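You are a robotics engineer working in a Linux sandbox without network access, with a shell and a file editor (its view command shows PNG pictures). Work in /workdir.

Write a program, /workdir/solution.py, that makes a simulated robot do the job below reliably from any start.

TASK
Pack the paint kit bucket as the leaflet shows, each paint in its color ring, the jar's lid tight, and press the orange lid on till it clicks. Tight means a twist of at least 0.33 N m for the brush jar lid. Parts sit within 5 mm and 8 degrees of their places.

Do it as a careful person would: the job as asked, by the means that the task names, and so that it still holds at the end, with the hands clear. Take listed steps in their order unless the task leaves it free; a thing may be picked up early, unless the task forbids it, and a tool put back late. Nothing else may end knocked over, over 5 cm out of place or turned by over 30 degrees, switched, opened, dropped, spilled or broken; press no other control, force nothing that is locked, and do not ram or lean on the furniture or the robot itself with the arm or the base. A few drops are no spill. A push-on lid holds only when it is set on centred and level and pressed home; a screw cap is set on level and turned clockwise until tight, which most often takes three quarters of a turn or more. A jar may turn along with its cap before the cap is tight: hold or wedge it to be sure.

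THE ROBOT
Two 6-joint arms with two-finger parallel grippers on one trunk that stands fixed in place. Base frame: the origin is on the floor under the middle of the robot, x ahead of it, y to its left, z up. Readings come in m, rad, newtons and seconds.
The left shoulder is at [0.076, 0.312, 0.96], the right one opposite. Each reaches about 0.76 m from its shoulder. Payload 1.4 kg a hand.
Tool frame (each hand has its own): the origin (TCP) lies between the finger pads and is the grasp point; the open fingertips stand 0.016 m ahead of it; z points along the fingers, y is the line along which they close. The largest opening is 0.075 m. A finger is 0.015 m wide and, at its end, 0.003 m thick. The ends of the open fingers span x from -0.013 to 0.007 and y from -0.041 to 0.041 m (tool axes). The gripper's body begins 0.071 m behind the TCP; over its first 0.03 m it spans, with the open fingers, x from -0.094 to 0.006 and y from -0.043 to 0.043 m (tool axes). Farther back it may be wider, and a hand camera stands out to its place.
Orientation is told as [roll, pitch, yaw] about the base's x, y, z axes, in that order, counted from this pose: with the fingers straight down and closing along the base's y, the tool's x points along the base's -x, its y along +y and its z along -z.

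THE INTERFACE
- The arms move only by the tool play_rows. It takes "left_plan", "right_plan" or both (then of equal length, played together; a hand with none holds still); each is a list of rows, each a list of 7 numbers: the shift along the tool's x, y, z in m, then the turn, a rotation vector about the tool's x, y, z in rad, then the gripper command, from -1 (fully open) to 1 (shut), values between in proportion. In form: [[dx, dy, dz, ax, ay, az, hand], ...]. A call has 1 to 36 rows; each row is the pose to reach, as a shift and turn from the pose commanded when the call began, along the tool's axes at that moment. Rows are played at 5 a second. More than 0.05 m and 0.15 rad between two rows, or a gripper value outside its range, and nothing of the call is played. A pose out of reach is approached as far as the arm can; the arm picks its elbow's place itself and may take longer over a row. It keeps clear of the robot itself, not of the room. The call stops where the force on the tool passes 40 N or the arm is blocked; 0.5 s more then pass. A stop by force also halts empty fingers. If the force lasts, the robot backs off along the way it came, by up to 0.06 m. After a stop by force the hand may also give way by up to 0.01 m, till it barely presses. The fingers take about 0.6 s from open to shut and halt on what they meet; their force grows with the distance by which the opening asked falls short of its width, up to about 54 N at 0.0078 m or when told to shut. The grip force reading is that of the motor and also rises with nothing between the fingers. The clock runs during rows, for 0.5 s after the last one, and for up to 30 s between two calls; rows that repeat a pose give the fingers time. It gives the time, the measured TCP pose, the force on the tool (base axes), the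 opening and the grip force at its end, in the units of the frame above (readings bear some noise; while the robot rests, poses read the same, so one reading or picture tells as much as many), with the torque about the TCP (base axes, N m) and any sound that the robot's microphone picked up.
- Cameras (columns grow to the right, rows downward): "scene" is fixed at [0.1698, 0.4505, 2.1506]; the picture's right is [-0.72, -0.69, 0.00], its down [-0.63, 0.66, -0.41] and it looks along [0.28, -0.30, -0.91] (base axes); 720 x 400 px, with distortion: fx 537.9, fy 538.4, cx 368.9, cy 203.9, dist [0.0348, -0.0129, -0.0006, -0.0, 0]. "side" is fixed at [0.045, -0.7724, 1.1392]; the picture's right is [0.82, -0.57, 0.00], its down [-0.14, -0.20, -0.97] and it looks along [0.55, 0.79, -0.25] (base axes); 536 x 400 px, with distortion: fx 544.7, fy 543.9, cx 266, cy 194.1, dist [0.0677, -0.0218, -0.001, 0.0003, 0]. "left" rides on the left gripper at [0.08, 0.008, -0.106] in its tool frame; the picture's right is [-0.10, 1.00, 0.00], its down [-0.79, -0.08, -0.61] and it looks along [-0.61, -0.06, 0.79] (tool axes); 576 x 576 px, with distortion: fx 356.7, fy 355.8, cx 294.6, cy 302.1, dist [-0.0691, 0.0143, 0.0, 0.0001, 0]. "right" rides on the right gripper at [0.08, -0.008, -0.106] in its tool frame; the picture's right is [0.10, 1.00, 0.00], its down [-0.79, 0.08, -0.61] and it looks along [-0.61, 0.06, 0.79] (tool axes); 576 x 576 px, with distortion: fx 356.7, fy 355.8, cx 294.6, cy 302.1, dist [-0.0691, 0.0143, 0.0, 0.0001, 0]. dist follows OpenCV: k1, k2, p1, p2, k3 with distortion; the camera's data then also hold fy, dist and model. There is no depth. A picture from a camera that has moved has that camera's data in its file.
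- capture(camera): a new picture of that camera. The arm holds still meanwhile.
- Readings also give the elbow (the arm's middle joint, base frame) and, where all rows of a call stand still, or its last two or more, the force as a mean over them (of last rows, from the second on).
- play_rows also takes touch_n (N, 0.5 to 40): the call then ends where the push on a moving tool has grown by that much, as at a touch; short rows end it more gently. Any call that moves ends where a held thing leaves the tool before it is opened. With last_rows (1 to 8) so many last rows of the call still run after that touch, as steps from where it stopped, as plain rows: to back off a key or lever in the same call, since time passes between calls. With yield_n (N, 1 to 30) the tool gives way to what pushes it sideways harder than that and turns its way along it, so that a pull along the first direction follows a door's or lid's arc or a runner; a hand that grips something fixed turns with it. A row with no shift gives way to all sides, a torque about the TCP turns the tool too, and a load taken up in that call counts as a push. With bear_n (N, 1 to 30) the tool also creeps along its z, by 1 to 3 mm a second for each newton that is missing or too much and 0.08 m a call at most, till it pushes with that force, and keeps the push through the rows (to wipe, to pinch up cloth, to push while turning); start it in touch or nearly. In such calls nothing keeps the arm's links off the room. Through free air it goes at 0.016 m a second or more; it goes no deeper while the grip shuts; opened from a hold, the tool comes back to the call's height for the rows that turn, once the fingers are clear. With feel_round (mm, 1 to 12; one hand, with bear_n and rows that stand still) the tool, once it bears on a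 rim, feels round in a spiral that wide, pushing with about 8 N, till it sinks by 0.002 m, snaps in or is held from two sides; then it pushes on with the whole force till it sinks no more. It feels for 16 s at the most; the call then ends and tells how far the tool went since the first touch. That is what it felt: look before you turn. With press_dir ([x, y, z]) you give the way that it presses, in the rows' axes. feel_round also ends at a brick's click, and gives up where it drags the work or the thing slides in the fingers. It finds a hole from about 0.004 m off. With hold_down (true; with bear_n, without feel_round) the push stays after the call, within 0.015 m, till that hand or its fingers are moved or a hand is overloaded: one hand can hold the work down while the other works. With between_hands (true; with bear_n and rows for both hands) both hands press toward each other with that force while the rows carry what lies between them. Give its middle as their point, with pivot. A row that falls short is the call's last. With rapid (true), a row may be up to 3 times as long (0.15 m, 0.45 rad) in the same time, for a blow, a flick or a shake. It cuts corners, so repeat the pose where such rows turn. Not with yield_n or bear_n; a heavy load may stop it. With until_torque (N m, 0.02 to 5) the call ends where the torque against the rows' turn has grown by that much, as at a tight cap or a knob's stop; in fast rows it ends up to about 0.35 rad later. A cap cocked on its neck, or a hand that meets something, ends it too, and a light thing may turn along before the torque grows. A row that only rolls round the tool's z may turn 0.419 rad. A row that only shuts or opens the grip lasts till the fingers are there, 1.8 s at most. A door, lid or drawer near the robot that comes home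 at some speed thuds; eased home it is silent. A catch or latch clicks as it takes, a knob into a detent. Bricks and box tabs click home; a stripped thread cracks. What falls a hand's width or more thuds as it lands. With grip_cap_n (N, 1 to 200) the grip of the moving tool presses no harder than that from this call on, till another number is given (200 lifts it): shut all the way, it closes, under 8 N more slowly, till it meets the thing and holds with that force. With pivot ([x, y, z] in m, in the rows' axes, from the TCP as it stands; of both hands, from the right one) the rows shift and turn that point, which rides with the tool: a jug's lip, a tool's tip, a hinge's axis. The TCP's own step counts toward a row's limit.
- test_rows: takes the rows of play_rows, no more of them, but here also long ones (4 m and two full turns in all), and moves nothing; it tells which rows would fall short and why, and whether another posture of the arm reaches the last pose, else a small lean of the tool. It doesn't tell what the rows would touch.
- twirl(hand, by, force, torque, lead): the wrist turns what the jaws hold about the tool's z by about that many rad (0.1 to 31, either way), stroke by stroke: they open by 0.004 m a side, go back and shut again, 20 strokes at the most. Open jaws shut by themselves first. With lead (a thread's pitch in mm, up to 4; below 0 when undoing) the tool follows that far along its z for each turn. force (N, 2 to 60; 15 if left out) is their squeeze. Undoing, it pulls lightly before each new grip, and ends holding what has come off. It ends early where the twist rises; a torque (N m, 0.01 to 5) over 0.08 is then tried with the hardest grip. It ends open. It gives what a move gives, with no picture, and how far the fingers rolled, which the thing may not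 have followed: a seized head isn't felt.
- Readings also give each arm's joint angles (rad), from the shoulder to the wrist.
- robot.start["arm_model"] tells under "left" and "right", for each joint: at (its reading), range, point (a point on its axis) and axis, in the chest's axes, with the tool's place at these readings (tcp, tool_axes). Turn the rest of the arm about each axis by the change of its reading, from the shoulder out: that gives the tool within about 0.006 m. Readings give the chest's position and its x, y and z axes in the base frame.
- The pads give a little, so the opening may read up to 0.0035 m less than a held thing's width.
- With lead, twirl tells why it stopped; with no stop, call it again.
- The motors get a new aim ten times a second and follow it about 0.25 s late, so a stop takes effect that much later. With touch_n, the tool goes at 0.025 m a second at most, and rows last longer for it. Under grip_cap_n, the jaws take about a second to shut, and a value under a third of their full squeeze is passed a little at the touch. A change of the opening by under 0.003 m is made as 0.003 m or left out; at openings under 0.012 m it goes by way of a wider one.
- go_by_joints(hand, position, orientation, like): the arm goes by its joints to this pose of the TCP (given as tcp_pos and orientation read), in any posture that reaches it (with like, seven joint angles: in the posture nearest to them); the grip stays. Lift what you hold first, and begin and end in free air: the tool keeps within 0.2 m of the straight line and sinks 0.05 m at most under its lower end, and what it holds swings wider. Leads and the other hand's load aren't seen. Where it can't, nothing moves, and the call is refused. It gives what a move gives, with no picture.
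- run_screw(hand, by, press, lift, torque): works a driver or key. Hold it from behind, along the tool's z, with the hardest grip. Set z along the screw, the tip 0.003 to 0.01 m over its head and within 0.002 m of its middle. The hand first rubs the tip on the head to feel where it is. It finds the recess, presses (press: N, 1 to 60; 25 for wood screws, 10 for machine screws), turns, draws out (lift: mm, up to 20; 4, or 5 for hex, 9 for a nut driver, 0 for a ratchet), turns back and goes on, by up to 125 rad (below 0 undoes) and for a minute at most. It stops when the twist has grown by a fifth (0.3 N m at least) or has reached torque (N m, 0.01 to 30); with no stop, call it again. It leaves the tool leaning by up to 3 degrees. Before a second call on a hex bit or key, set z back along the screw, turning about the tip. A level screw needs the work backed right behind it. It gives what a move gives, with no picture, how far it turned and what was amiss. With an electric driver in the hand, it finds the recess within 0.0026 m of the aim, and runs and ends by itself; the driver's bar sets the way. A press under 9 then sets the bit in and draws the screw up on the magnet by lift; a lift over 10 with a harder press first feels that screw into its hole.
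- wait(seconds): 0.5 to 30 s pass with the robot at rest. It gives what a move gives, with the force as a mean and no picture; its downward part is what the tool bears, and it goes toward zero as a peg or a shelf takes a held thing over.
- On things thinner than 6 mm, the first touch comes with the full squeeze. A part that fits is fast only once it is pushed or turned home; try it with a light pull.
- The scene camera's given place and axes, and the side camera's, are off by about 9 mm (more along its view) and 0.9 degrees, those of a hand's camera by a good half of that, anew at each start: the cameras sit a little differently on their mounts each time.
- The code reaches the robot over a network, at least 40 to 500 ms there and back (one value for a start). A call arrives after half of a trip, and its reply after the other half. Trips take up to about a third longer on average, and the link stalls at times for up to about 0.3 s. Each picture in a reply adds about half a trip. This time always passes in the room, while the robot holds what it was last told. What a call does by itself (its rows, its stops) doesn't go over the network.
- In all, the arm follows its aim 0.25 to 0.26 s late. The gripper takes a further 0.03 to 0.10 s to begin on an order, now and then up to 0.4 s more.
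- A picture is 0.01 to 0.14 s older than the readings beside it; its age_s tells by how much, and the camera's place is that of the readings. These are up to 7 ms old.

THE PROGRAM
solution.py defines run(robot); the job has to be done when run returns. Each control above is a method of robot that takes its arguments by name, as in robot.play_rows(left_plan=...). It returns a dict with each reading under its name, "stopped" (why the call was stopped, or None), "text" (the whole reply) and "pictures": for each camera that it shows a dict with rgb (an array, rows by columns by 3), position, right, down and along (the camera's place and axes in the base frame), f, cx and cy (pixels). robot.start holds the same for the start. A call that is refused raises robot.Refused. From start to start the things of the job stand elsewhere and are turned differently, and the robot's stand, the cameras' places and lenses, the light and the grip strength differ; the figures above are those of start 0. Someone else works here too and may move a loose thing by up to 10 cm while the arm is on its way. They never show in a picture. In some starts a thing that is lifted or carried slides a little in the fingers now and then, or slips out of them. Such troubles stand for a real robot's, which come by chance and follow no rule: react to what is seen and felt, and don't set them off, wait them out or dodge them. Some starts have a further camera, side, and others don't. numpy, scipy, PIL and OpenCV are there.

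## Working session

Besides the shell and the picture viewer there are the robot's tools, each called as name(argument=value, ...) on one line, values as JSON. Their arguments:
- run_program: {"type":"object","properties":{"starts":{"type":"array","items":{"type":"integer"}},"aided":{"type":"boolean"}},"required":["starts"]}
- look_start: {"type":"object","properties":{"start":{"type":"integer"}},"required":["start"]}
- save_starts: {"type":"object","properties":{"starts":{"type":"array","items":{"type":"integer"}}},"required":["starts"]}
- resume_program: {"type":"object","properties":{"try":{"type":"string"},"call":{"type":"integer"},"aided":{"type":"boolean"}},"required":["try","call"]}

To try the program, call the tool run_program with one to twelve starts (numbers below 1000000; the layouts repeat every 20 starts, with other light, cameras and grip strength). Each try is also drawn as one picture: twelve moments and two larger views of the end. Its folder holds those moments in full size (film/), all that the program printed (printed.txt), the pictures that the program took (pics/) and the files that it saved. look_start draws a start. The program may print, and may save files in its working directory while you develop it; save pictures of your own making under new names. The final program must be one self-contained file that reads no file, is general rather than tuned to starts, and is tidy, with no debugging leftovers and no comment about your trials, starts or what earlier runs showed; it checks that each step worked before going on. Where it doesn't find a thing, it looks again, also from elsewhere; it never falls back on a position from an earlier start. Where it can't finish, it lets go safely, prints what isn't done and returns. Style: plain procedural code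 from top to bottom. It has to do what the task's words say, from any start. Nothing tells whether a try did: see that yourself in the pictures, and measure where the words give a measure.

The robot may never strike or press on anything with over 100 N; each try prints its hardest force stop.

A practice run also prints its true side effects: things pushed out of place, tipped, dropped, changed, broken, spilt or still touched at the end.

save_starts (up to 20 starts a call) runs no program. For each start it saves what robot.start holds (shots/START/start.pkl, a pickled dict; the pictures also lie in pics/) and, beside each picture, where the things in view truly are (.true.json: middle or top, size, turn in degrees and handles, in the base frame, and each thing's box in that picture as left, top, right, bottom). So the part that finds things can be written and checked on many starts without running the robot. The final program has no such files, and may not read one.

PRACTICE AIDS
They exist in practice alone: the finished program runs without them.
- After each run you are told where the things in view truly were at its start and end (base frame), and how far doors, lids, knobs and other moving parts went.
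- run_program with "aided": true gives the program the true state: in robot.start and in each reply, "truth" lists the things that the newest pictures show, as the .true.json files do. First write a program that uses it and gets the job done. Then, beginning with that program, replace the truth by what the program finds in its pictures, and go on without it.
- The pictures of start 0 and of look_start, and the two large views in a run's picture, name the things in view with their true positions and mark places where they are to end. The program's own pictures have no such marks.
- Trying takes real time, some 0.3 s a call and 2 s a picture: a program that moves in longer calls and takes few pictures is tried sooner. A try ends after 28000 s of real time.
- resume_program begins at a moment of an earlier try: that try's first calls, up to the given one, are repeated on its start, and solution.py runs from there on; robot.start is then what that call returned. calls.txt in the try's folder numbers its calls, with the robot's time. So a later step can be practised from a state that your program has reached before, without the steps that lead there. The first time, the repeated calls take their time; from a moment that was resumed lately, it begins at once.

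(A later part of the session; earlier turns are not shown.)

```bash
cd /workdir; cat sm; wc -l src/*.py; ./sm 52 47 | grep -v -E '^[0-9]+ [a-z 0-9]+ \[[0-9]+\] [LR][0-9]+/-?[0-9]+ (->\([-0-9 ]+\) )?v $' | cut -c1-260 | head -80
```

```text
#!/bin/bash
# sm run [start]: compact summary of a log
for d in /workdir/runs/$(printf %03d $1)_start${2:-*}; do echo "#### $d"; python3 - $d/dbg/log.txt <<'P'
import sys,re
o=''
for l in open(sys.argv[1]):
    m=re.match(r'\[(\d+)\] +(.*)',l)
    if not m: continue
    c,t=m.groups()
    if t.startswith('== STEP'):
        p=t.split()
        if o.endswith('] '): o=o[:o.rfind('\n')]
        o+=f"\n{p[2]} {' '.join(p[4:-2])} [{c}] "
    elif t.startswith('take') and ' at ' in t: p=t.split(); o+=f"{p[-7][0].upper()}{p[-3]}/{p[-1]} "
    elif t=='take -> False': o+=f'TAKE-FAIL[{c}] '
    elif t=='set_down -> False': o+=f'SET-FAIL[{c}] '
    elif t.startswith('lower'): o+='x' if 'False' in t else 'v '
    elif t.startswith('set ') and 'None' in t: o+='->('+' '.join(x.split('.')[0] for x in re.findall(r'-?[\d.]+',t[t.index('['):])[:2])+') '
    elif t.startswith('hunt') and '->' not in t: o+=t+' '
    elif t.startswith('feel'): o+='f'
    elif t.startswith(('screw_on','regrip','lift_jar','tighten','draw_near')): o+=t.replace(' -> ',':').replace(':True','').replace(':None','')+' '
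    elif t.startswith('!'): o+='{'+t[2:90]+'} ' if 'feel_round' not in t else ''
    elif t.startswith(('END','NOTE')): o+=t+' '
    elif t.startswith(('Trace','~')) : o+='ERR '
print(o); L=open(sys.argv[1]).read().split('\n'); print(*[l for l in L if 'Error' in l][-1:])
P
done
    94 src/a_geom.py
   180 src/b_shapes.py
   224 src/c_state.py
   359 src/d_sight.py
   216 src/e_move.py
   138 src/f_plan.py
   233 src/g_find.py
   281 src/h_carry.py
   184 src/i_lids.py
   106 src/j_job.py
   139 src/z_dev.py
  2154 total
#### /workdir/runs/052_start47
NOTE plan {'green': 0.11, 'cap': 0.1} {'red': 9.291635923288714, 'orange': 5.188727000900207, 'lid': 6.671920065698339, 'brush 1': 4.317455493228334, 'bucket': 7.522033541961278} 
0 brush 1 [11] R21/91 NOTE INJECT slide brush 1 4 ->(463 -430) v 
2 cap [56] R37/60 NOTE INJECT drop cap NOTE LOST cap at [461.9 144.5 136.2] hunt cap R30/76 ->(596 -417) v 
13 bucket [145] L37/0 NOTE INJECT slide bucket 8 ->(455 -30) xNOTE touch bucket -15 NOTE slid bucket by [ 2.4 -0.1  8. ] v 
16 cap [263] R22/15 ->(475 -311) v R0/0 xxxNOTE touch cap -13 NOTE slid cap by [ 0.4  0.4 12.9] xNOTE touch cap -14 NOTE slid cap by [ 1.5  1.9 22.5] SET-FAIL[455] ->(479 -310) {play_rows {} stopped in row 11 (right hand): the force on the tool passed its limi
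RuntimeError: the cap was not found
```

```bash
cd /workdir; cat src/a_geom.py src/b_shapes.py src/c_state.py
```

```text
"""Packs the paint kit bucket in the order of its leaflet.

Every thing is a small model of prisms. Each picture is matched to the models' edges, and one Kalman filter
keeps the poses of the things together with the errors of the arms and cameras. The world frame is the base
frame lowered or raised so that the mat lies at z = 0.
"""
from types import SimpleNamespace as Record

import cv2
import numpy as np
from scipy.spatial import KDTree
from scipy.spatial.transform import Rotation

MM = 0.001
DEG = np.pi / 180
X, Y, Z = np.eye(3)
HANDS = ("left", "right")


def altered(record, **changes):
    """A copy of a record with some fields changed."""
    return Record(**{**vars(record), **changes})


# ---------------------------------------------------------------- frames

def frame(p=(0, 0, 0), R=np.eye(3)):
    p, R = np.asarray(p, float), np.asarray(R)
    T = np.zeros(np.broadcast_shapes(p.shape[:-1], R.shape[:-2]) + (4, 4))
    T[..., :3, :3], T[..., :3, 3], T[..., 3, 3] = R, p, 1
    return T


def turn(v):
    """Rotation matrices of rotation vectors."""
    v = np.array(v, float)
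    return Rotation.from_rotvec(v.reshape(-1, 3)).as_matrix().reshape(v.shape + (3,))


def spin(axis, angle):
    return frame(R=turn(np.multiply.outer(angle, axis)))


def rotvec(R):
    return Rotation.from_matrix(R[..., :3, :3].reshape(-1, 3, 3)).as_rotvec().reshape(R.shape[:-2] + (3,))


def inv(T):
    return np.linalg.inv(T)


def apply(T, P):
    if T.ndim == 2:
        return np.asarray(P) @ T[:3, :3].T + T[:3, 3]
    return np.asarray(P) @ np.swapaxes(T[..., :3, :3], -1, -2) + T[..., None, :3, 3]


def nudged(T, d):
    """T shifted by d[:3] and turned about its own origin by d[3:], both in the outer axes."""
    return frame(T[..., :3, 3] + d[..., :3], turn(d[..., 3:]) @ T[..., :3, :3])


def gap(A, B):
    """The nudge that takes A to B."""
    return np.concatenate([B[..., :3, 3] - A[..., :3, 3], rotvec(B @ inv(A))], -1)


def raised(T, dz):
    return frame(np.multiply.outer(dz, Z)) @ T


def norm(v):
    return np.linalg.norm(v, axis=-1)


def unit(v):
    return v / np.maximum(norm(v), 1e-12)[..., None]


def wrap(a, period=2 * np.pi):
    return (a + period / 2) % period - period / 2


def yaw_of(T):
    return np.arctan2(T[1, 0] - T[0, 1], T[0, 0] + T[1, 1])


def tilt_of(T):
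    return np.arccos(np.clip(T[2, 2], -1, 1))


def between(a, b, n):
    """n even steps from a to b, without a."""
    return a + np.multiply.outer(np.arange(1, n + 1) / n, np.subtract(b, a))
# ---------------------------------------------------------------- the parts of the kit (sizes in mm)

GREY, WHITE, BLACK = (125, 125, 125), (190, 189, 187), (45, 45, 48)
WOOD, SLATE, ORANGE, TEAL = (175, 145, 105), (80, 88, 97), (200, 100, 52), (62, 139, 149)
PAINTS = dict(yellow=(180, 155, 52), orange=(195, 104, 45), red=(175, 56, 53),
              purple=(98, 66, 135), blue=(57, 92, 168), green=(62, 114, 69))
HOLES = dict(jar=(-36, -68, 22.3), varnish=(38, -68, 19.3),
             yellow=(-39, -23, 16.3), orange=(-39, 23, 16.3), red=(-39, 69, 16.3),
             purple=(39, -23, 16.3), blue=(39, 23, 16.3), green=(39, 69, 16.3))
SOFT, SQUASH = ("dauber 1", "dauber 2"), 0.357
LYING = frame((0, 0, 8 * MM), turn(-X * np.pi / 2))


def solid(colour, hx, hy, r, z0, z1, x=0, y=0, holes=(), T=np.eye(4), edges="tbs"):
    """An upright prism over a rounded rectangle. edges names its visible outlines: top, bottom, sides."""
    hx, hy, r, z0, z1, x, y = np.array([hx, hy, r, z0, z1, x, y]) * MM
    a = np.linspace(0, 2 * np.pi, 24, endpoint=False)
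    n = np.c_[np.cos(a), np.sin(a), 0 * a]
    d = np.abs(n[:, 0]) * (hx - r) + np.abs(n[:, 1]) * (hy - r) + r + n[:, 0] * x + n[:, 1] * y
    return Record(colour=np.array(colour, float), half=np.array([hx, hy]), r=r, z0=z0, z1=z1, mid=np.array([x, y]),
                  holes=holes, edges=edges, T=T, normals=np.r_[n, [Z, -Z]], offsets=np.r_[d, z1, -z0])


def disc(colour, r, z0, z1, x=0, y=0, **more):
    return solid(colour, r, r, r, z0, z1, x, y, **more)


def kit_shapes():
    """The solids of each thing, about the middle of its foot, with y along its length."""
    def bore(name, edges):
        x, y, r = HOLES[name]
        return disc((95, 75, 55), r, 4, 200, x, y, edges=edges)

    def well(edges):
        return solid(WHITE, 70, 100.5, 22, 4, 200, edges=edges)

    def mouth(edges):
        return disc((52, 64, 72), 17.6, 3, 200, edges=edges)

    shade = np.multiply(SLATE, 0.7)
    shapes = dict(
        mat=[solid(GREY, 191, 440.4, 0, -3, 0, edges="t")],
        lid=[solid(ORANGE, 84, 114, 35.5, 0, 14.6), solid(ORANGE, 7, 44.7, 3, 14.6, 39)],
        caddy=[solid(WOOD, 66, 96, 20.5, 0, 28.5, holes=[bore(n, "" if n in PAINTS else "t") for n in HOLES]),
               solid(WOOD, 5.1, 40, 3.2, 28.5, 84),
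               *[disc(c, 21.5, 28.5, 28.9, *HOLES[n][:2], holes=[bore(n, "t")], edges="t") for n, c in PAINTS.items()]],
        tray=[solid(SLATE, 74.5, 104.5, 27, 0, 12,
                    holes=[*[solid(shade, 15.6, 77.6, 0, 3, 200, x, edges="t") for x in (-46, 46)],
                           *[disc(shade, 17.7, 3, 200, 0, y, edges="t") for y in (-66, 66)]]),
              solid(SLATE, 4.4, 27.8, 1, 12, 34)],
        bucket=[solid(WHITE, 79.2, 109.7, 31, 92, 135.5, edges="ts",
                      holes=[solid(WHITE, 76.6, 107.1, 28.5, 98.5, 200, edges="t"), well("")]),
                solid(WHITE, 72, 102.5, 24, 0, 98.5, holes=[well("tb")], edges="bs")],
        cap=[disc(TEAL, 22.5, 0, 15, edges="bs"), disc(TEAL, 22, 15, 16, edges="t")])
    for k in "12":
        shapes["brush " + k] = [disc(WOOD, 7.9, -75.3, 25.5, T=LYING), solid(BLACK, 13, 8, 1, 25.5, 63, T=LYING, edges="bs"),
                                solid(BLACK, 13, 1.2, 1, 63, 75, T=LYING, edges="t")]
    for name in SOFT:
        shapes[name] = [disc((180, 164, 85), 16, 0, 12), disc(WOOD, 7, 12, 30)]
    for name, c in reversed(PAINTS.items()):
        shapes[name] = [disc(np.multiply(c, 0.7), 15, 0, 14.4, edges="bs"), disc(WHITE, 15, 14.4, 39.4),
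                        disc(c, 15, 39.4, 56, edges="s"), disc(c, 13, 56, 82, edges="ts")]
    shapes["varnish"] = [disc(WHITE, 18, 0, 12, edges="bs"), disc(BLACK, 18, 12, 15.2, edges="tb"),
                         disc(WHITE, 18, 15.2, 39, edges="s"), disc(BLACK, 18, 39, 43.3, edges="tb"),
                         disc(WHITE, 18, 43.3, 59, edges="s"), disc(WHITE, 16, 59, 61.5, edges=""), disc(BLACK, 16, 61.5, 82)]
    shapes["jar"] = [disc((88, 106, 116), 21, 0, 62, holes=[mouth("")], edges="bs"),
                     disc((135, 165, 190), 19.4, 62, 76, holes=[mouth("t")], edges="ts")]
    return shapes


def outline(s, step):
    """Points round a solid's cross-section, with their outward normals."""
    core = s.half - s.r
    P, N = [], []
    for k, corner in enumerate([(1, 1), (-1, 1), (-1, -1), (1, -1)]):
        if s.r > 2 * MM:
            m = max(1, round(s.r * np.pi / 2 / step))
            a = (k + (np.arange(m) + 0.5) / m) * np.pi / 2
            N.append(np.c_[np.cos(a), np.sin(a)])
            P.append(corner * core + s.r * N[-1])
        m = int(2 * core[k % 2] / step)
        n = np.array([np.cos((k + 1) * np.pi / 2), np.sin((k + 1) * np.pi / 2)])
        t = ((np.arange(m) + 0.5) / max(m, 1) * 2 - 1) * core[k % 2]
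        N.append(np.tile(n, (m, 1)))
        P.append(n * s.half + t[:, None] * [-n[1], n[0]])
    return np.concatenate(P) + s.mid, np.concatenate(N)


def skin_of(shape):
    """Points spread over a thing's sides."""
    P = []
    for s in shape:
        ring = outline(s, min(12 * MM, s.half.min()))[0] if s.z1 - s.z0 > MM else np.zeros((0, 2))
        for z in np.linspace(s.z0, s.z1, 2 + int((s.z1 - s.z0) / 0.03)):
            P.append(apply(s.T, np.c_[ring, np.full(len(ring), z)]))
    return np.concatenate(P)


def outside(s, x, y, z):
    """How far points lie outside a solid; negative inside."""
    u, v = np.abs(x - s.mid[0]) - (s.half[0] - s.r), np.abs(y - s.mid[1]) - (s.half[1] - s.r)
    side = np.sqrt(np.maximum(u, 0) ** 2 + np.maximum(v, 0) ** 2) + np.minimum(np.maximum(u, v), 0) - s.r
    ends = np.maximum(s.z0 - z, z - s.z1)
    d = np.sqrt(np.maximum(side, 0) ** 2 + np.maximum(ends, 0) ** 2) + np.minimum(np.maximum(side, ends), 0)
    for hole in s.holes:
        d = np.maximum(d, -outside(hole, x, y, z))
    return d


def room(things, P, far=0.04):
    """How far points P (..., 3) lie from the nearest of these things, up to far."""
    points = np.ascontiguousarray(P.reshape(-1, 3).T)
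    d = np.full(points.shape[1], far)
    for t in things:
        skin = apply(t.T, t.skin)
        low, high = skin.min(0) - far, skin.max(0) + far
        k = np.flatnonzero((points[1] > low[1]) & (points[1] < high[1]) & (points[2] < high[2]))
        k = k[(points[0, k] > low[0]) & (points[0, k] < high[0])]
        for s in t.shape if len(k) else ():
            T = inv(t.T @ s.T)
            d[k] = np.minimum(d[k], outside(s, *(T[:3, :3] @ points[:, k] + T[:3, 3:])))
    return d.reshape(P.shape[:-1])


def span(s, eye, D):
    """Where rays enter and leave a solid, and the normals that face them there."""
    slope = D @ s.normals.T
    t = (s.offsets - s.normals @ eye) / np.where(np.abs(slope) < 1e-9, 1e-9, slope)
    near, far = np.where(slope < 0, t, -9.0), np.where(slope < 0, 9.0, t)
    return near.max(1), far.min(1), s.normals[near.argmax(1)], -s.normals[far.argmin(1)]


def cast(things, eye, D):
    """Distance, expected colour and owner of what unit rays D from the eye meet first."""
    depth, owner = np.full(len(D), 9.0), np.full(len(D), -1)
    colour = np.tile([110.0, 135.0, 118.0] if any(t.name == "mat" for t in things) else np.array(GREY, float), (len(D), 1))
    for index, thing in enumerate(things):
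        for s in thing.shape:
            T = inv(thing.T @ s.T)
            origin, along = apply(T, eye), D @ T[:3, :3].T
            mid, size = np.r_[s.mid, (s.z0 + s.z1) / 2] - origin, norm(np.r_[s.half, (s.z1 - s.z0) / 2])
            k = np.flatnonzero((mid @ mid - (unit(along) @ mid) ** 2 < size ** 2) & (along @ mid > -size))
            if not len(k):
                continue
            t0, t1, n, _ = span(s, origin, along[k])
            c = np.tile(s.colour, (len(k), 1))
            for hole in s.holes:
                h0, h1, _, wall = span(hole, origin, along[k])
                m = (h0 <= t0 + 1e-6) & (h1 > t0)
                t0[m], n[m], c[m] = h1[m], wall[m], hole.colour
            m = (t0 < t1) & (t0 > 0) & (t0 < depth[k])
            light = 0.72 + 0.28 * (n[m] @ T[:3, 2])
            depth[k[m]], colour[k[m]], owner[k[m]] = t0[m], c[m] * light[:, None], index
    return depth, colour, owner


def edges_of(thing, eye, step):
    """Points and tangents, in the thing's own frame, of the edges that may show from the eye."""
    P, D = [], []
    for s in thing.shape:
        e = apply(inv(thing.T @ s.T), eye)[:2]
        points, tangents = [np.zeros((0, 3))], [np.zeros((0, 3))]
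        for part in (s, *s.holes):
            p, n = outline(part, step)
            for letter, z in (("t", min(part.z1, s.z1)), ("b", part.z0)):
                if letter in part.edges:
                    points.append(np.c_[p, np.full(len(p), z)])
                    tangents.append(np.c_[-n[:, 1], n[:, 0], np.zeros(len(p))])
            corners = np.array([(1, 1), (-1, 1), (-1, -1), (1, -1)]) * (part.half - part.r) + part.mid
            v, ahead = corners - e, np.arctan2(*(part.mid - e)[::-1])
            for side in (1, -1) if "s" in part.edges and norm(v).min() > part.r * 1.05 else ():
                a = wrap(np.arctan2(v[:, 1], v[:, 0]) - ahead) + side * np.arcsin(part.r / norm(v))
                i = np.argmax(side * a)
                q = corners[i] + side * part.r * np.array([-np.sin(a[i] + ahead), np.cos(a[i] + ahead)])
                m = max(1, int((part.z1 - part.z0) / step))
                points.append(np.c_[np.tile(q, (m, 1)), part.z0 + (np.arange(m) + 0.5) / m * (part.z1 - part.z0)])
                tangents.append(np.tile(Z, (m, 1)))
        P.append(apply(s.T, np.concatenate(points)))
        D.append(np.concatenate(tangents) @ s.T[:3, :3].T)
    return np.concatenate(P), np.concatenate(D)
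# ---------------------------------------------------------------- the arms' model

JOINTS = [0, 1, 3, 4, 5, 6]
DOWN = frame(R=np.diag([-1.0, 1.0, -1.0]))
PLAY = np.array([7, 23, 15, 13, 12, 11]) * 1e-3
STIFFNESS = np.array([80, 80, 80, 10, 10, 10])
LEAST_BEND = 0.6


def new_arm(start, hand):
    model, chest = start["arm_model"][hand], np.array(start["chest position"])
    arm = Record(name=hand, zero=np.array(model["at"])[JOINTS], limits=np.array(model["range"])[JOINTS],
                 points=np.array(model["point"])[JOINTS] + chest, axes=unit(np.array(model["axis"])[JOINTS]),
                 tool=frame(model["tcp"] + chest, turn(rotvec(np.transpose(model["tool_axes"])))))
    arm.limits[2, 0] = LEAST_BEND
    arm.skews = np.cross(np.eye(3), arm.axes[:, None])
    arm.q, arm.aim = arm.zero.copy(), arm.zero.copy()
    arm.way, arm.side, arm.strain = np.zeros((3, 6))
    arm.opening, arm.grip, arm.holds, arm.mount_support = start[hand + "_opening"], -1.0, None, 0.0
    arm.watches = False
    picture = start["pictures"][hand]
    arm.given_mount = arm.mount = inv(tool_reading(start, hand)) @ camera_frame(picture)
    return arm


def tool_reading(reply, hand):
    return frame(reply[hand + "_tcp_pos"], Rotation.from_euler("xyz", reply[hand + "_orientation"]).as_matrix()) @ DOWN


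def chain(arm, q):
    """The tool's pose, and each joint's point and axis, for joint angles q (..., 6)."""
    R, t = np.tile(np.eye(3), q.shape[:-1] + (1, 1)), np.zeros(q.shape[:-1] + (3,))
    points, axes = [], []
    for j, K in enumerate(arm.skews):
        points.append(R @ arm.points[j] + t)
        axes.append(R @ arm.axes[j])
        a = (q[..., j] - arm.zero[j])[..., None, None]
        R = R @ (np.eye(3) + np.sin(a) * K + (1 - np.cos(a)) * K @ K)
        t = points[-1] - R @ arm.points[j]
    return frame(t, R) @ arm.tool, np.stack(points, -2), np.stack(axes, -2)


def solve(arm, goal, near=None):
    """Joint angles for tool poses as the motors read them, and their least distance from a joint's limit."""
    goal = goal.reshape(-1, 4, 4)
    if near is None:
        bearing = np.arctan2(*(goal[:, :2, 3] - arm.points[0, :2]).T[::-1])
        q = np.tile([0, 0.7, 1.0, 1.0, np.pi / 2, 0], (len(goal), 1))
        q[:, [0, 5]] = np.c_[bearing, wrap(bearing - np.arctan2(-goal[:, 0, 1], goal[:, 1, 1]))] * arm.axes[0, 2]
    else:
        q = near + np.zeros((len(goal), 6))
    for _ in range(16):
        T, points, axes = chain(arm, q)
        miss = gap(T, goal) * [1, 1, 1, 0.2, 0.2, 0.2]
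        if np.abs(miss).max() < 1e-6:
            break
        J = np.concatenate([np.cross(axes, T[:, None, :3, 3] - points), 0.2 * axes], -1)
        step = (J @ np.linalg.solve(np.swapaxes(J, 1, 2) @ J + 2e-5 * np.eye(6), miss[..., None]))[..., 0]
        q = q + step / np.maximum(1, np.abs(step).max(1) / 0.4)[:, None]
        q[:, 2] = np.maximum(q[:, 2], 0.2)
    margin = np.minimum(q - arm.limits[:, 0], arm.limits[:, 1] - q).min(1)
    return q, np.where(norm(miss) < MM, margin, -1)


def bends(arm, q, way):
    """What each joint's true angle depends on: a constant, the weight that it bears and the way it last turned."""
    T, points, axes = chain(arm, q)
    masses = [(points[..., 1, :] + points[..., 2, :]) / 2, (points[..., 2, :] + points[..., 3, :]) / 2,
              points[..., 4, :], points[..., 5, :], T[..., :3, :] @ [-0.04, 0, -0.09, 1]]
    torque = 0
    for k, (p, weight) in enumerate(zip(masses, (14, 10, 4.5, 3.5, 6.5))):
        torque = torque + (np.cross(p[..., None, :] - points, -weight * Z) * axes).sum(-1) * (np.arange(6) <= k + 1)
    return np.stack([np.ones_like(q), torque, way + 0 * q], -2)


# ---------------------------------------------------------------- what is known, and how well

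ON_MAT = np.array([1, 1, 0.04, 0.15, 0.15, 12])
IN_HAND = np.array([1.5, 0.3, 1.5, 8, 25, 8])
IN_SEAT = np.array([1.2, 1.2, 0.4, 12, 12, 24])
SHAKE = np.array([1, 1, 1, 4, 4, 4]) * 1e-3


def add_slot(w, spread, mean=0.0):
    """Appends unknowns to the filter and returns their indices."""
    slot = len(w.x) + np.arange(len(spread))
    w.x = np.r_[w.x, mean + np.zeros(len(spread))]
    w.P = np.pad(w.P, (0, len(spread)))
    w.P[slot, slot] = np.square(spread)
    return slot


def new_world(robot):
    start = robot.start
    w = Record(robot=robot, x=np.zeros(0), P=np.zeros((0, 0)), level=0.75, arms={}, cameras={}, things={},
               random=np.random.default_rng(0), reply=start, clicks=0, tight=False)
    w.base = add_slot(w, [0, 0, 0.04, 0.002, 0.002, 0])
    for hand in HANDS:
        arm = w.arms[hand] = new_arm(start, hand)
        arm.joint_slot = add_slot(w, np.array([[10, 15, 15, 35, 35, 35], [0, 2, 3, 10, 8, 8], [1.5, 1, 1, 2, 2, 2]]).ravel() * 1e-3,
                                  np.r_[np.zeros(12), -3, -0.7, -0.7, -2, -2.5, -2.5] * 1e-3)
        arm.slots = [add_slot(w, [0.003] * 3 + [0.006] * 3) for _ in range(2)] + [add_slot(w, SHAKE)]
    for name, picture in start["pictures"].items():
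        if name not in HANDS:
            w.cameras[name] = Record(local=camera_frame(picture), slot=add_slot(w, [0.012] * 3 + [0.016] * 3))
    for name, shape in kit_shapes().items():
        skin = skin_of(shape)
        w.things[name] = Record(name=name, shape=shape, skin=skin, low=skin.min(0), high=skin.max(0), parent=None,
                                local=np.eye(4), T=np.eye(4), slot=add_slot(w, np.zeros(6)), known=False, doubted=False)
    refresh(w, w.x)
    return w


def follow(node, local, slot, x):
    """A frame that rides on another: its pose, and how its twist depends on the unknowns."""
    T, G = node[0] @ nudged(local, x[slot]), node[1].copy()
    R = node[0][:3, :3]
    G[:3, slot[:3]] += R
    G[3:, slot[3:]] += R
    G[:3, slot[3:]] += np.cross(T[:3, 3], R.T).T
    return T, G


def node_of(w, name, x):
    """Pose and twist dependence of the world (None), the base, a hand, a fixed camera or a thing."""
    if name is None:
        return np.eye(4), np.zeros((6, len(x)))
    if name == "base":
        return follow(node_of(w, None, x), frame(-w.level * Z), w.base, x)
    if name in w.cameras:
        return follow(node_of(w, "base", x), w.cameras[name].local, w.cameras[name].slot, x)
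    if name in w.things:
        thing = w.things[name]
        return follow(node_of(w, thing.parent, x), thing.local, thing.slot, x)
    arm, base = w.arms[name], node_of(w, "base", x)
    factors = bends(arm, arm.q, arm.way)
    T, points, axes = chain(arm, arm.q + (factors * x[arm.joint_slot].reshape(3, 6)).sum(0))
    node = follow(base, T, arm.slots[0], x)
    node[1][:, arm.joint_slot] += np.tile(np.c_[np.cross(apply(base[0], points), axes), axes].T, 3) * factors.ravel()
    for slot in arm.slots[1:]:
        node = follow(node, np.eye(4), slot, x)
    return node


def refresh(w, x):
    """Brings the poses of the hands and things in line with the unknowns x."""
    for name, item in (*w.arms.items(), *w.things.items()):
        item.T, item.G = node_of(w, name, x)


def true_tool(w, arm, q):
    """Where the tool truly is at the readings q (..., 6)."""
    q = q + (bends(arm, q, arm.way) * w.x[arm.joint_slot].reshape(3, 6)).sum(-2)
    inner = nudged(np.eye(4), w.x[arm.slots[1]]) @ nudged(np.eye(4), w.x[arm.slots[2]])
    return node_of(w, "base", w.x)[0] @ nudged(chain(arm, q)[0], w.x[arm.slots[0]]) @ inner


def reach(w, arm, T, near=None):
    """The readings at which the tool truly is at the poses T, and their margin to the joints' limits."""
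    inner = nudged(np.eye(4), w.x[arm.slots[1]]) @ nudged(np.eye(4), w.x[arm.slots[2]])
    q, margin = solve(arm, nudged(inv(node_of(w, "base", w.x)[0]) @ T @ inv(inner), -w.x[arm.slots[0]]), near)
    error, reading = w.x[arm.joint_slot].reshape(3, 6), q
    for _ in range(2):
        reading = q - (bends(arm, reading, arm.way) * error).sum(-2)
    return reading, np.minimum(margin, np.minimum(reading - arm.limits[:, 0], arm.limits[:, 1] - reading).min(1))


def loosen(w, slot, spread):
    w.P[slot, slot] += np.square(spread)


def put(w, name, parent, T, spread):
    """Takes a thing to be at T, give or take spread (mm, mrad; in the parent's axes), riding on the parent."""
    thing = w.things[name]
    thing.parent, thing.local = parent, inv(node_of(w, parent, w.x)[0]) @ T
    thing.known, thing.doubted = True, False
    w.x[thing.slot], w.P[thing.slot, :], w.P[:, thing.slot] = 0, 0, 0
    loosen(w, thing.slot, np.multiply(spread, 1e-3))
    refresh(w, w.x)
    if name in SOFT:
        squash(thing)


def squash(thing):
    """Makes a soft thing's shape narrower between the pads if it is held, and round again if not."""
    across = thing.local[1, :3] * (thing.parent in HANDS)
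    for s in thing.shape:
        s.T = frame(R=np.eye(3) - SQUASH * np.outer(across, across))


def touches(w, name, parent, height):
    """Takes in that a thing's foot is at this height in the frame of the parent, as felt."""
    T, G = node_of(w, parent, w.x)
    foot, twist = w.things[name].T[:3, 3], w.things[name].G - G
    J = np.r_[Z, np.cross(foot, Z)] @ twist
    gain = w.P @ J / (J @ w.P @ J + MM ** 2)
    w.x, w.P = w.x + gain * (height - apply(inv(T), foot)[2]), w.P - np.outer(gain, J @ w.P)
    refresh(w, w.x)


def known(w, but=()):
    return [t for t in w.things.values() if t.known and t.name not in but]


def family(w, name):
    """A thing and all that rides on it."""
    return [name] + [n for t in w.things.values() if t.parent == name for n in family(w, t.name)]


def bearer(w, name):
    """The held thing that a thing rides on, or else the thing itself."""
    return next((arm.holds for arm in w.arms.values() if arm.holds and name in family(w, arm.holds)), name)


def posed(w, name, T):
    """A copy of a thing at another pose."""
    return altered(w.things[name], T=T)


def whole(w, name):
    """A copy of a thing that includes all that rides on it."""
    copy = posed(w, name, w.things[name].T)
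    copy.shape = [altered(s, T=inv(copy.T) @ w.things[n].T @ s.T) for n in family(w, name) for s in w.things[n].shape]
    return copy
```

```bash
cd /workdir; cat src/d_sight.py
```

```text
# ---------------------------------------------------------------- pictures

FINGER = np.array([(-42.5, 1.3, -31.1), (-16.5, -0.2, -0.9), (-4.2, -0.1, 13.4), (5.8, 0, 13.7),
                   (7.3, 2.2, 13.3), (8, 6.6, -15), (8.7, 20.8, -50.9)]) * MM
FINGER_ROOT = np.array([(-66, 2, -57), (8.7, 24, -58), (8.7, 26, -72), (8.7, 2, -72), (-66, 2, -72)]) * MM
BODY = np.array([[(x, y, z) for x in xs for y in (-half, half) for z in zs]
                 for xs, half, zs in (((-90, 10), 62, (-70, -100)), ((-90, 10), 45, (-100, -260)), ((0, 100), 28, (-90, -150)))]) * MM


def camera_frame(picture):
    return frame(picture["position"], turn(rotvec(np.c_[picture["right"], picture["down"], picture["along"]])))


def project(pic, C, P):
    """Pixels of points P for the picture's lens standing at C."""
    Q = ((P - C[:3, 3]) @ C[:3, :3]).astype(P.dtype)
    z = np.maximum(Q[..., 2], 1e-3)
    x, y = Q[..., 0] / z, Q[..., 1] / z
    k1, k2, p1, p2 = pic.dist[:4].tolist()
    r = np.minimum(x * x + y * y, 2.0)
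    g = 1 + k1 * r + k2 * r * r
    return np.stack([x * g + 2 * p1 * x * y + p2 * (r + 2 * x * x),
                     y * g + 2 * p2 * x * y + p1 * (r + 2 * y * y)], -1) * np.diag(pic.K)[:2] + pic.K[:2, 2]


def rays(pic, C, uv):
    xy = cv2.undistortPoints(uv.reshape(-1, 1, 2), pic.K, pic.dist)[:, 0]
    return unit(np.c_[xy, np.ones(len(xy))]) @ C[:3, :3].T


def sample(image, uv):
    flat = np.asarray(uv, np.float32).reshape(len(uv), -1, 2)
    return cv2.remap(image, flat, None, cv2.INTER_LINEAR, borderMode=cv2.BORDER_REPLICATE).reshape(uv.shape[:-1] + image.shape[2:])


def tone(rgb):
    """Log brightness and two log colour ratios: steps in them do not depend on exposure or colour cast."""
    g = np.log(np.asarray(rgb, np.float32) + 10)
    return np.stack([0.7 * g.mean(-1), g[..., 0] - g[..., 1], (g[..., 0] + g[..., 1]) / 2 - g[..., 2]], -1)


def on_fingers(P, opening):
    """Points given for one finger, with y from its pad outward, placed on both."""
    return [(P + Y * opening / 2) * [1, side, 1] for side in (1, -1)]


def prepare(w, camera, picture):
    """A picture made ready for matching, with the grippers masked out."""
    image = cv2.GaussianBlur(picture["rgb"].astype(np.float32), (0, 0), 0.6)
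    pic = Record(camera=camera, image=image, tones={}, dist=np.array(picture.get("dist", np.zeros(5)), float),
                 K=np.array([[picture["f"], 0, picture["cx"]], [0, picture.get("fy", picture["f"]), picture["cy"]], [0, 0, 1]]))
    clear = np.zeros(image.shape[:2], np.uint8)
    clear[1:-1, 1:-1] = 1
    if camera in HANDS and w.arms[camera].mount_support < 0.85 and w.arms[camera].opening > 0.07:
        find_mount(w.arms[camera], pic)
    pic.C = camera_node(w, camera, w.x)[0]
    for arm in w.arms.values():
        for part in (*on_fingers(np.r_[FINGER, FINGER_ROOT], arm.opening), *(BODY[:1] if camera == arm.name else BODY)):
            P = apply(arm.T, part)
            if ((P - pic.C[:3, 3]) @ pic.C[:3, 2]).min() > (-1 if camera == arm.name else 0.05):
                cv2.fillConvexPoly(clear, cv2.convexHull(project(pic, pic.C, P).round().astype(np.int32)), 0)
    pic.clear = cv2.erode(clear, np.ones((7, 7), np.uint8)).astype(np.float32)
    return pic


def find_mount(arm, pic):
    """Finds where a hand's camera truly sits from the outline of the open fingers."""
    corners = [between(a, b, 2 * n)[::2] for a, b, n in zip(FINGER, FINGER[1:], (10, 8, 4, 1, 8, 16))]
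    tangent = np.concatenate([np.tile(b - a, (len(c), 1)) for a, b, c in zip(FINGER, FINGER[1:], corners)])
    P, D = np.concatenate(on_fingers(np.concatenate(corners), arm.opening)), np.r_[tangent, tangent * [-1, 1, -1]]
    along = unit(project(pic, arm.given_mount, P + 1e-3 * D) - project(pic, arm.given_mount, P))
    n, grey = np.c_[along[:, 1], -along[:, 0]], pic.image.mean(-1)
    shifts = np.mgrid[-18:19:1.5, -12:13:1.5, -18:19:1.5].reshape(3, -1).T * MM
    uv = project(pic, arm.given_mount, P - shifts[:, None])
    rise = np.clip(np.log((sample(grey, uv + 3 * n) + 10) / (sample(grey, uv - 3 * n) + 10)), -0.2, 0.5)
    d = np.r_[shifts[rise.mean(1).argmax()], 0, 0, 0]
    prior = np.diag(1 / np.square([0.006] * 3 + [0.004] * 3))
    for width in (5, 3, 2, 2):
        uv, s = project(pic, nudged(arm.given_mount, d), P), np.arange(-width - 1, width + 1.1, 0.5)
        line = sample(grey, uv[:, None] + s[:, None] * n[:, None])
        slope = line[:, 2:] - line[:, :-2]
        offset = s[1:-1][slope.argmax(1)]
        weight = np.clip((slope.max(1) - 2) / 4, 0, 1) / (1 + (2 * offset / width) ** 2)
        J = np.stack([((project(pic, nudged(arm.given_mount, d + e), P) - uv) * n).sum(1) / 1e-5 for e in np.eye(6) * 1e-5], 1)
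        d = d + np.linalg.solve((J.T * weight) @ J + prior, (J.T * weight) @ offset - prior @ d)
    if weight.mean() > arm.mount_support:
        arm.mount, arm.mount_support = nudged(arm.given_mount, d), weight.mean()


def camera_node(w, camera, x):
    T, G = node_of(w, camera, x)
    return (T @ w.arms[camera].mount if camera in HANDS else T), G


def visible_edges(pic, C, things, among, count=None):
    """Edge points of things that should show among the others, each with the step in tone expected across it."""
    eye, found = C[:3, 3], []
    for thing in things:
        pitch = np.clip(norm(thing.T[:3, 3] - eye) / pic.K[0, 0] * 3, 3 * MM, 5 * MM) * (1 + 5 * thing.high[1])
        local, tangent = edges_of(thing, eye, pitch)
        P = apply(thing.T, local)
        uv = project(pic, C, P)
        k = np.flatnonzero(((P - eye) @ C[:3, 2] > 0.03) & (sample(pic.clear, uv) > 0.99))
        along = unit(project(pic, C, P[k] + 1e-4 * tangent[k] @ thing.T[:3, :3].T) - uv[k])
        found.append((np.full(len(k), [t.name for t in among].index(thing.name)), local[k], P[k], uv[k], along[:, ::-1] * [-1, 1]))
    who, local, P, uv, n = (np.concatenate(column) for column in zip(*found))
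    k, step, owner = np.zeros(0, int), np.zeros((0, 3)), np.zeros((2, 0))
    if len(who):
        hits = cast(among, eye, rays(pic, C, np.r_[uv + 0.8 * n, uv - 0.8 * n]))
        depth, colour, owner = (a.reshape(2, len(who), *a.shape[1:]) for a in hits)
        step, beyond = tone(colour[0]) - tone(colour[1]), depth - norm(P - eye)
        k = np.flatnonzero((beyond.min(0) > -0.012) & (np.abs(beyond).min(0) < 0.012) & (owner == who).any(0) & (norm(step) > 0.06))
    if count and len(k) > count:
        k = k[np.linspace(0, len(k) - 1, count).astype(int)]
    names = np.array([t.name for t in among])
    return Record(who=names[who[k]], local=local[k], P=P[k], n=n[k], step=step[k], backed=owner.min(0)[k] >= 0)


def likeness(pic, C, P, edges, width):
    """For each set of places P (sets, points, 3) of the edge points, how well the picture agrees, up to 1."""
    if width not in pic.tones:
        pic.tones[width] = tone(cv2.GaussianBlur(pic.image, (0, 0), 0.4 * width))
    uv, n, step = project(pic, C, P.astype(np.float32)), edges.n, edges.step.astype(np.float32)
    seen = sample(pic.tones[width], uv + width * n) - sample(pic.tones[width], uv - width * n)
    like = 2 * np.einsum("spc,pc->sp", seen, step) / (np.einsum("spc,spc->sp", seen, seen) + (step ** 2).sum(-1) + 0.02)
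    return (like * sample(pic.clear, uv)).mean(1)


def best_twist(w, pic, C, edges, spread):
    """The small motion of some edge points, drawn from a covariance of twists, that suits the picture best."""
    values, vectors = np.linalg.eigh(spread)
    root, P = vectors * np.sqrt(np.maximum(values, 0)), edges.P
    stray = max(norm(project(pic, C, P + t[:3] + np.cross(t[3:], P)) - project(pic, C, P)).mean() for t in root.T)
    best, scale = np.zeros(6), 1.2
    while stray * scale > 1.5:
        draws = np.r_[[best], best + scale * w.random.normal(size=(1500 if stray * scale > 6 else 300, 6))]
        twists = draws @ root.T
        moved = apply(frame(twists[:, :3], np.eye(3) + np.cross(np.eye(3), twists[:, None, 3:])), P)
        width = 8 if stray * scale > 20 else 4 if stray * scale > 6 else 2
        best = draws[(likeness(pic, C, moved, edges, width) - 0.002 * (draws ** 2).sum(1)).argmax()]
        scale *= 0.4
    return root @ best


def find_edges(pic, uv, n, step, width):
    """For each point the offset along n of the edge most like the expected one, and how sure that is.

    Shade can make the brighter side the darker one, so such an edge counts too, though less.
    """
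    s = np.arange(-width - 2, width + 2.1)
    line = uv[:, None] + s[:, None] * n[:, None]
    rgb = sum(sample(pic.image, line + k * n[:, None, ::-1] * [-1, 1]) for k in (-1.5, 0, 1.5)) / 3
    tones = tone(rgb)
    seen, raw = tones[:, 2:] - tones[:, :-2], norm(rgb[:, 2:] - rgb[:, :-2])
    size = norm(seen)
    like, shaded = (np.clip(((unit(seen) * unit(step * sign)[:, None]).sum(-1) - 0.3) / 0.6, 0, 1) for sign in (1, [-1, 1, 1]))
    peak = np.pad((raw[:, 1:-1] >= raw[:, :-2]) & (raw[:, 1:-1] > raw[:, 2:]), ((0, 0), (1, 1)))
    wanted = np.clip(0.3 * norm(step), 0.04, 0.25)[:, None]
    score = peak * np.maximum(like, 0.7 * shaded) * size ** 2 / (size ** 2 + wanted ** 2) * (sample(pic.clear, line[:, 1:-1]) > 0.99)
    i = np.clip((score * np.exp(-0.5 * (s[1:-1] / (0.8 * width)) ** 2)).argmax(1), 1, raw.shape[1] - 2)
    k = np.arange(len(uv))
    a, b, c = raw[k, i - 1], raw[k, i], raw[k, i + 1]
    return s[1:-1][i] + np.clip(0.5 * (a - c) / np.minimum(a - 2 * b + c, -1e-6), -0.5, 0.5), score[k, i]


def rough_fit(w, pic):
    """A first guess of the unknowns: the camera is lined up with the scene, then each unsure thing by itself."""
    x, things = w.x.copy(), known(w)
    C, view = camera_node(w, pic.camera, x)
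    standing = [t for t in things if t.parent not in HANDS]
    edges = visible_edges(pic, C, standing, things, 250)
    if len(edges.who) > 20:
        G = np.mean([w.things[name].G for name in edges.who], 0) - view
        spread = G @ w.P @ G.T
        x += w.P @ G.T @ np.linalg.solve(spread + 1e-10 * np.eye(6), best_twist(w, pic, C, edges, spread))
    for thing in things:
        own = w.P[np.ix_(thing.slot, thing.slot)]
        if np.trace(own[:3, :3]) > (1.5 * MM) ** 2:
            refresh(w, x)
            C, G = camera_node(w, pic.camera, x)[0], thing.G[:, thing.slot]
            edges = visible_edges(pic, C, [w.things[name] for name in family(w, thing.name)], things, 80)
            if len(edges.who) > 12:
                x[thing.slot] += np.linalg.solve(G, best_twist(w, pic, C, edges, G @ own @ G.T))
    return x


def fit(w, pic):
    """Updates the filter from a picture. Returns the share of each thing's edges that was found, and their number."""
    x, things, widths = rough_fit(w, pic), known(w), (6, 4, 3, 2, 2) if pic.camera in HANDS else (3, 2, 2)
    for i, width in enumerate(widths):
        refresh(w, x)
        C, view = camera_node(w, pic.camera, x)
        if i % 2 == 0:
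            edges = visible_edges(pic, C, things, things)
        H, pull, support = np.zeros_like(w.P), np.zeros(len(x)), {}
        for name in np.unique(edges.who):
            k, thing = edges.who == name, w.things[name]
            P, n = apply(thing.T, edges.local[k]), edges.n[k]
            uv = project(pic, C, P)
            offset, sure = find_edges(pic, uv, n, edges.step[k], width)
            weight = sure / (1 + (offset / (0.4 * width)) ** 2)
            found = (sure > 0.3) & (np.abs(offset) < 0.6 * width)
            count = np.where(found | edges.backed[k], 1, 0.2).sum()
            support[name] = found.sum() / count, round(count)
            weight *= np.clip((support[name][0] - 0.25) / 0.2, 0, 1) / (1 + weight.sum() / 60)
            g = np.stack([((project(pic, C, P + e) - uv) * n).sum(1) / 1e-5 for e in np.eye(3) * 1e-5], 1)
            J, G = np.c_[g, np.cross(P, g)] / 0.8, thing.G - view
            H += G.T @ ((J.T * weight) @ J) @ G
            pull += G.T @ ((J.T * weight) @ offset) / 0.8
        after = np.linalg.solve(np.eye(len(x)) + w.P @ H, w.P)
        x = w.x + after @ (pull + H @ (x - w.x))
    w.x, w.P, pic.C = x, (after + after.T) / 2, camera_node(w, pic.camera, x)[0]
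    refresh(w, x)
    return support


def take_picture(w, camera):
    return prepare(w, camera, w.robot.capture(camera=camera)["pictures"][camera])


def leeway(thing):
    """How a thing is apt to shift, per unit of shift: in the fingers, in its seat or on the mat."""
    if thing.parent in HANDS:
        return np.array([1, 0.1, 1, 3, 20, 3])
    return np.array([1, 1, 1, 12, 12, 12]) * (0.4 if thing.name in PAINTS else 1) if thing.parent else ON_MAT


def matched(support, names):
    """The share of these things' edges that was found."""
    shares, counts = np.array([support[name] for name in names if name in support] + [(0, 1)]).T
    return np.average(shares, weights=counts)


def look(w, camera):
    """Takes a picture and learns from it. What fits badly is given more freedom in a second go."""
    if camera in HANDS:
        loosen(w, w.arms[camera].slots[2], 0.25 * SHAKE)
    for thing in known(w):
        loosen(w, thing.slot, leeway(thing) * (0.7 if thing.parent in HANDS else 0.1) * MM)
    pic, before = take_picture(w, camera), (w.x.copy(), w.P.copy())
    pic.support = fit(w, pic)
    poor = [name for name, (share, count) in pic.support.items() if share < 0.4 and count > 15 and name != "mat"]
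    if poor:
        first = w.x, w.P, pic.C
        w.x, w.P = before
        for name in {bearer(w, name) for name in poor}:
            loosen(w, w.things[name].slot, leeway(w.things[name]) * 5 * MM)
        if camera in HANDS and matched(pic.support, w.things) < 0.45:
            loosen(w, w.arms[camera].slots[2], 3 * SHAKE)
        refresh(w, w.x)
        second = fit(w, pic)
        if any(matched(second, [name]) > 0.5 for name in poor) and matched(second, w.things) > matched(pic.support, w.things):
            pic.support = second
        else:
            w.x, w.P, pic.C = first
            refresh(w, w.x)
    return pic


# ---------------------------------------------------------------- searching for things

TURNS = {"mat": 2, "lid": 2, "tray": 2, "bucket": 2, "caddy": 1, "brush 1": 1, "brush 2": 1}


def symmetry(name):
    """In how many turns about its upright axis a thing looks the same; 24 stands for round."""
    return TURNS.get(name, 24)


def grey_of(w, pic):
    """The tone that the grey mat has in this picture."""
    mat = w.things["mat"]
    P = np.mgrid[-0.18:0.18:0.01, -0.43:0.43:0.01, 0:1].reshape(3, -1).T
    P = apply(mat.T, P) if mat.known else P + [0.58, 0, 0]
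    uv = project(pic, pic.C, P[room(known(w, ["mat"]), P) > 0.01])
    uv = uv[sample(pic.clear, uv) > 0.99]
    return np.median(tone(sample(pic.image, uv) if len(uv) > 50 else pic.image.reshape(-1, 3)), 0)


def patches(pic, C, thing, others=()):
    """Points on and closely round a thing, with the tones that they should have with the thing and without it."""
    uv = project(pic, C, apply(thing.T, thing.skin))
    low, high = np.clip([uv.min(0), uv.max(0)], 0, pic.clear.shape[::-1])
    rim = 0.1 * (high - low).min() + 1
    pitch = np.sqrt(np.prod(high - low + 2 * rim) / (400 if others else 110))
    uv = np.stack(np.meshgrid(*[np.arange(a - rim, b + rim, pitch) for a, b in zip(low, high)]), -1).reshape(-1, 2)
    D = rays(pic, C, uv)
    depth, colour, _ = cast([thing], C[:3, 3], D)
    behind, backdrop, _ = cast(others, C[:3, 3], D)
    own = depth < behind
    glossy = [np.hypot(colour, gloss * (colour.max(1, keepdims=True) > 70)) for gloss in (0, 60, 100)]
    return Record(P=C[:3, 3] + D * np.where(own, depth, -C[2, 3] / np.minimum(D[:, 2], -0.05))[:, None], own=own,
                  present=tone(np.where(own[:, None], glossy, backdrop)) - tone(GREY), absent=tone([backdrop]) - tone(GREY))


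def presence(pic, C, P, patch, grey):
    """For each set of places P (sets, points, 3) of the patches, how much better the colours fit with the thing: -1 to 1."""
    uv = project(pic, C, P.astype(np.float32))
    seen, clear = tone(sample(pic.image, uv)) - grey, sample(pic.clear, uv)
    weight = np.where(patch.own, 1, 0.3)
    without, within = ((((seen - model[:, None]) ** 2 @ [0.5, 1, 1]).min(0) * clear + 0.01) @ weight
                       for model in (patch.absent, patch.present))
    return (without - within) / (without + within)


def vacant(w, name, P, need=0.01):
    """Whether no other thing stands on the points P of the mat."""
    return room(known(w, ["mat", *family(w, name)]), P * [1, 1, 0] + 6 * MM * Z) > need


def search(w, pic, name, centre, radius, rest=np.eye(4)):
    """The pose on the mat, within a radius (x, y) of a centre, in which a thing suits the picture best, and how well."""
    probe, C = whole(w, name), pic.C
    size = norm(np.ptp(apply(rest, probe.skin), axis=0)[:2]) / 2
    pixel = norm(np.r_[centre, 0] - C[:3, 3]) / pic.K[0, 0]
    pitch = 4 * MM if size < 0.06 else 6 * MM if size < 0.2 else 10 * MM
    width = max(1.5, round(0.8 * pitch / pixel))
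    period = 2 * np.pi / (symmetry(name) if rest[2, 2] > 0.9 else 1)
    yaws = yaw_of(probe.T) + np.arange(-period / 2, period / 2, 2 * pitch / size) if period > 1 else [0.0]
    tiles = np.ceil(2 * np.array(radius) / (min(60 * pixel, 0.2) * (1 if size < 0.045 else 3)))
    anchors = [c + (np.arange(m) + 0.5 - m / 2) * 2 * r / m for c, r, m in zip(centre, radius, tiles)]
    shifts = np.stack(np.meshgrid(*[np.arange(-r, r, pitch) for r in radius / tiles], [0]), -1).reshape(-1, 3)
    others, grey, found = known(w, family(w, name)), grey_of(w, pic), []
    for anchor in np.stack(np.meshgrid(*anchors, [0]), -1).reshape(-1, 3):
        free = shifts[vacant(w, name, anchor + shifts) | (rest[2, 3] > 0.03)]
        for yaw in yaws if len(free) else ():
            probe.T = frame(anchor) @ spin(Z, yaw) @ rest
            edges = visible_edges(pic, C, [probe], [probe], 40 if size < 0.06 else 70)
            if len(edges.who) > 12:
                like = likeness(pic, C, edges.P + free[:, None], edges, width)
                k, patch = np.argsort(-like)[:40], patches(pic, C, probe)
                like = like[k] + presence(pic, C, patch.P + free[k, None], patch, grey) * (name != "mat")
                rival = np.where(norm(free[k] - free[k[like.argmax()]]) > 0.02, like, -9).argmax()
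                found += [(like[i], frame(free[k[i]]) @ probe.T) for i in {like.argmax(), rival}]
    best = -9, None
    for _, probe.T in sorted(found, key=lambda f: -f[0])[:10]:
        G = follow((np.eye(4), np.zeros((6, 6))), probe.T, np.arange(6), np.zeros(6))[1] * [1, 1, 0, 0, 0, 1 / size] * pitch
        probe.T = suited(w, pic, probe, others, G)
        in_view = sample(pic.clear, project(pic, C, apply(probe.T, probe.skin))).mean()
        best = max(best, (min(1, in_view / 0.7) * agreement(pic, probe, others, grey), probe.T), key=lambda f: f[0])
    return best


def suited(w, pic, thing, others, G):
    """A thing's pose, nudged to suit a picture by about as much as the twists in the columns of G."""
    edges = visible_edges(pic, pic.C, [thing], [thing, *others], 120)
    twist = best_twist(w, pic, pic.C, edges, G @ G.T) if len(edges.who) > 12 else np.zeros(6)
    return nudged(thing.T, np.r_[twist[:3] + np.cross(twist[3:], thing.T[:3, 3]), twist[3:]])


def agreement(pic, thing, others, grey):
    """How well a thing's edges and colours show in a picture: near 0 if it isn't there, over 1 if it plainly is."""
    C = pic.C
    edges, patch = visible_edges(pic, C, [thing], [thing, *others], 150), patches(pic, C, thing, others)
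    if len(edges.who) < 12:
        return 0.0
    offset, sure = find_edges(pic, project(pic, C, edges.P), edges.n, edges.step, 2)
    share = (sure / (1 + (offset / 1.5) ** 4)).mean()
    return 2 * share if thing.name in ("mat", "bucket") else share + presence(pic, C, patch.P[None], patch, grey)[0]
```

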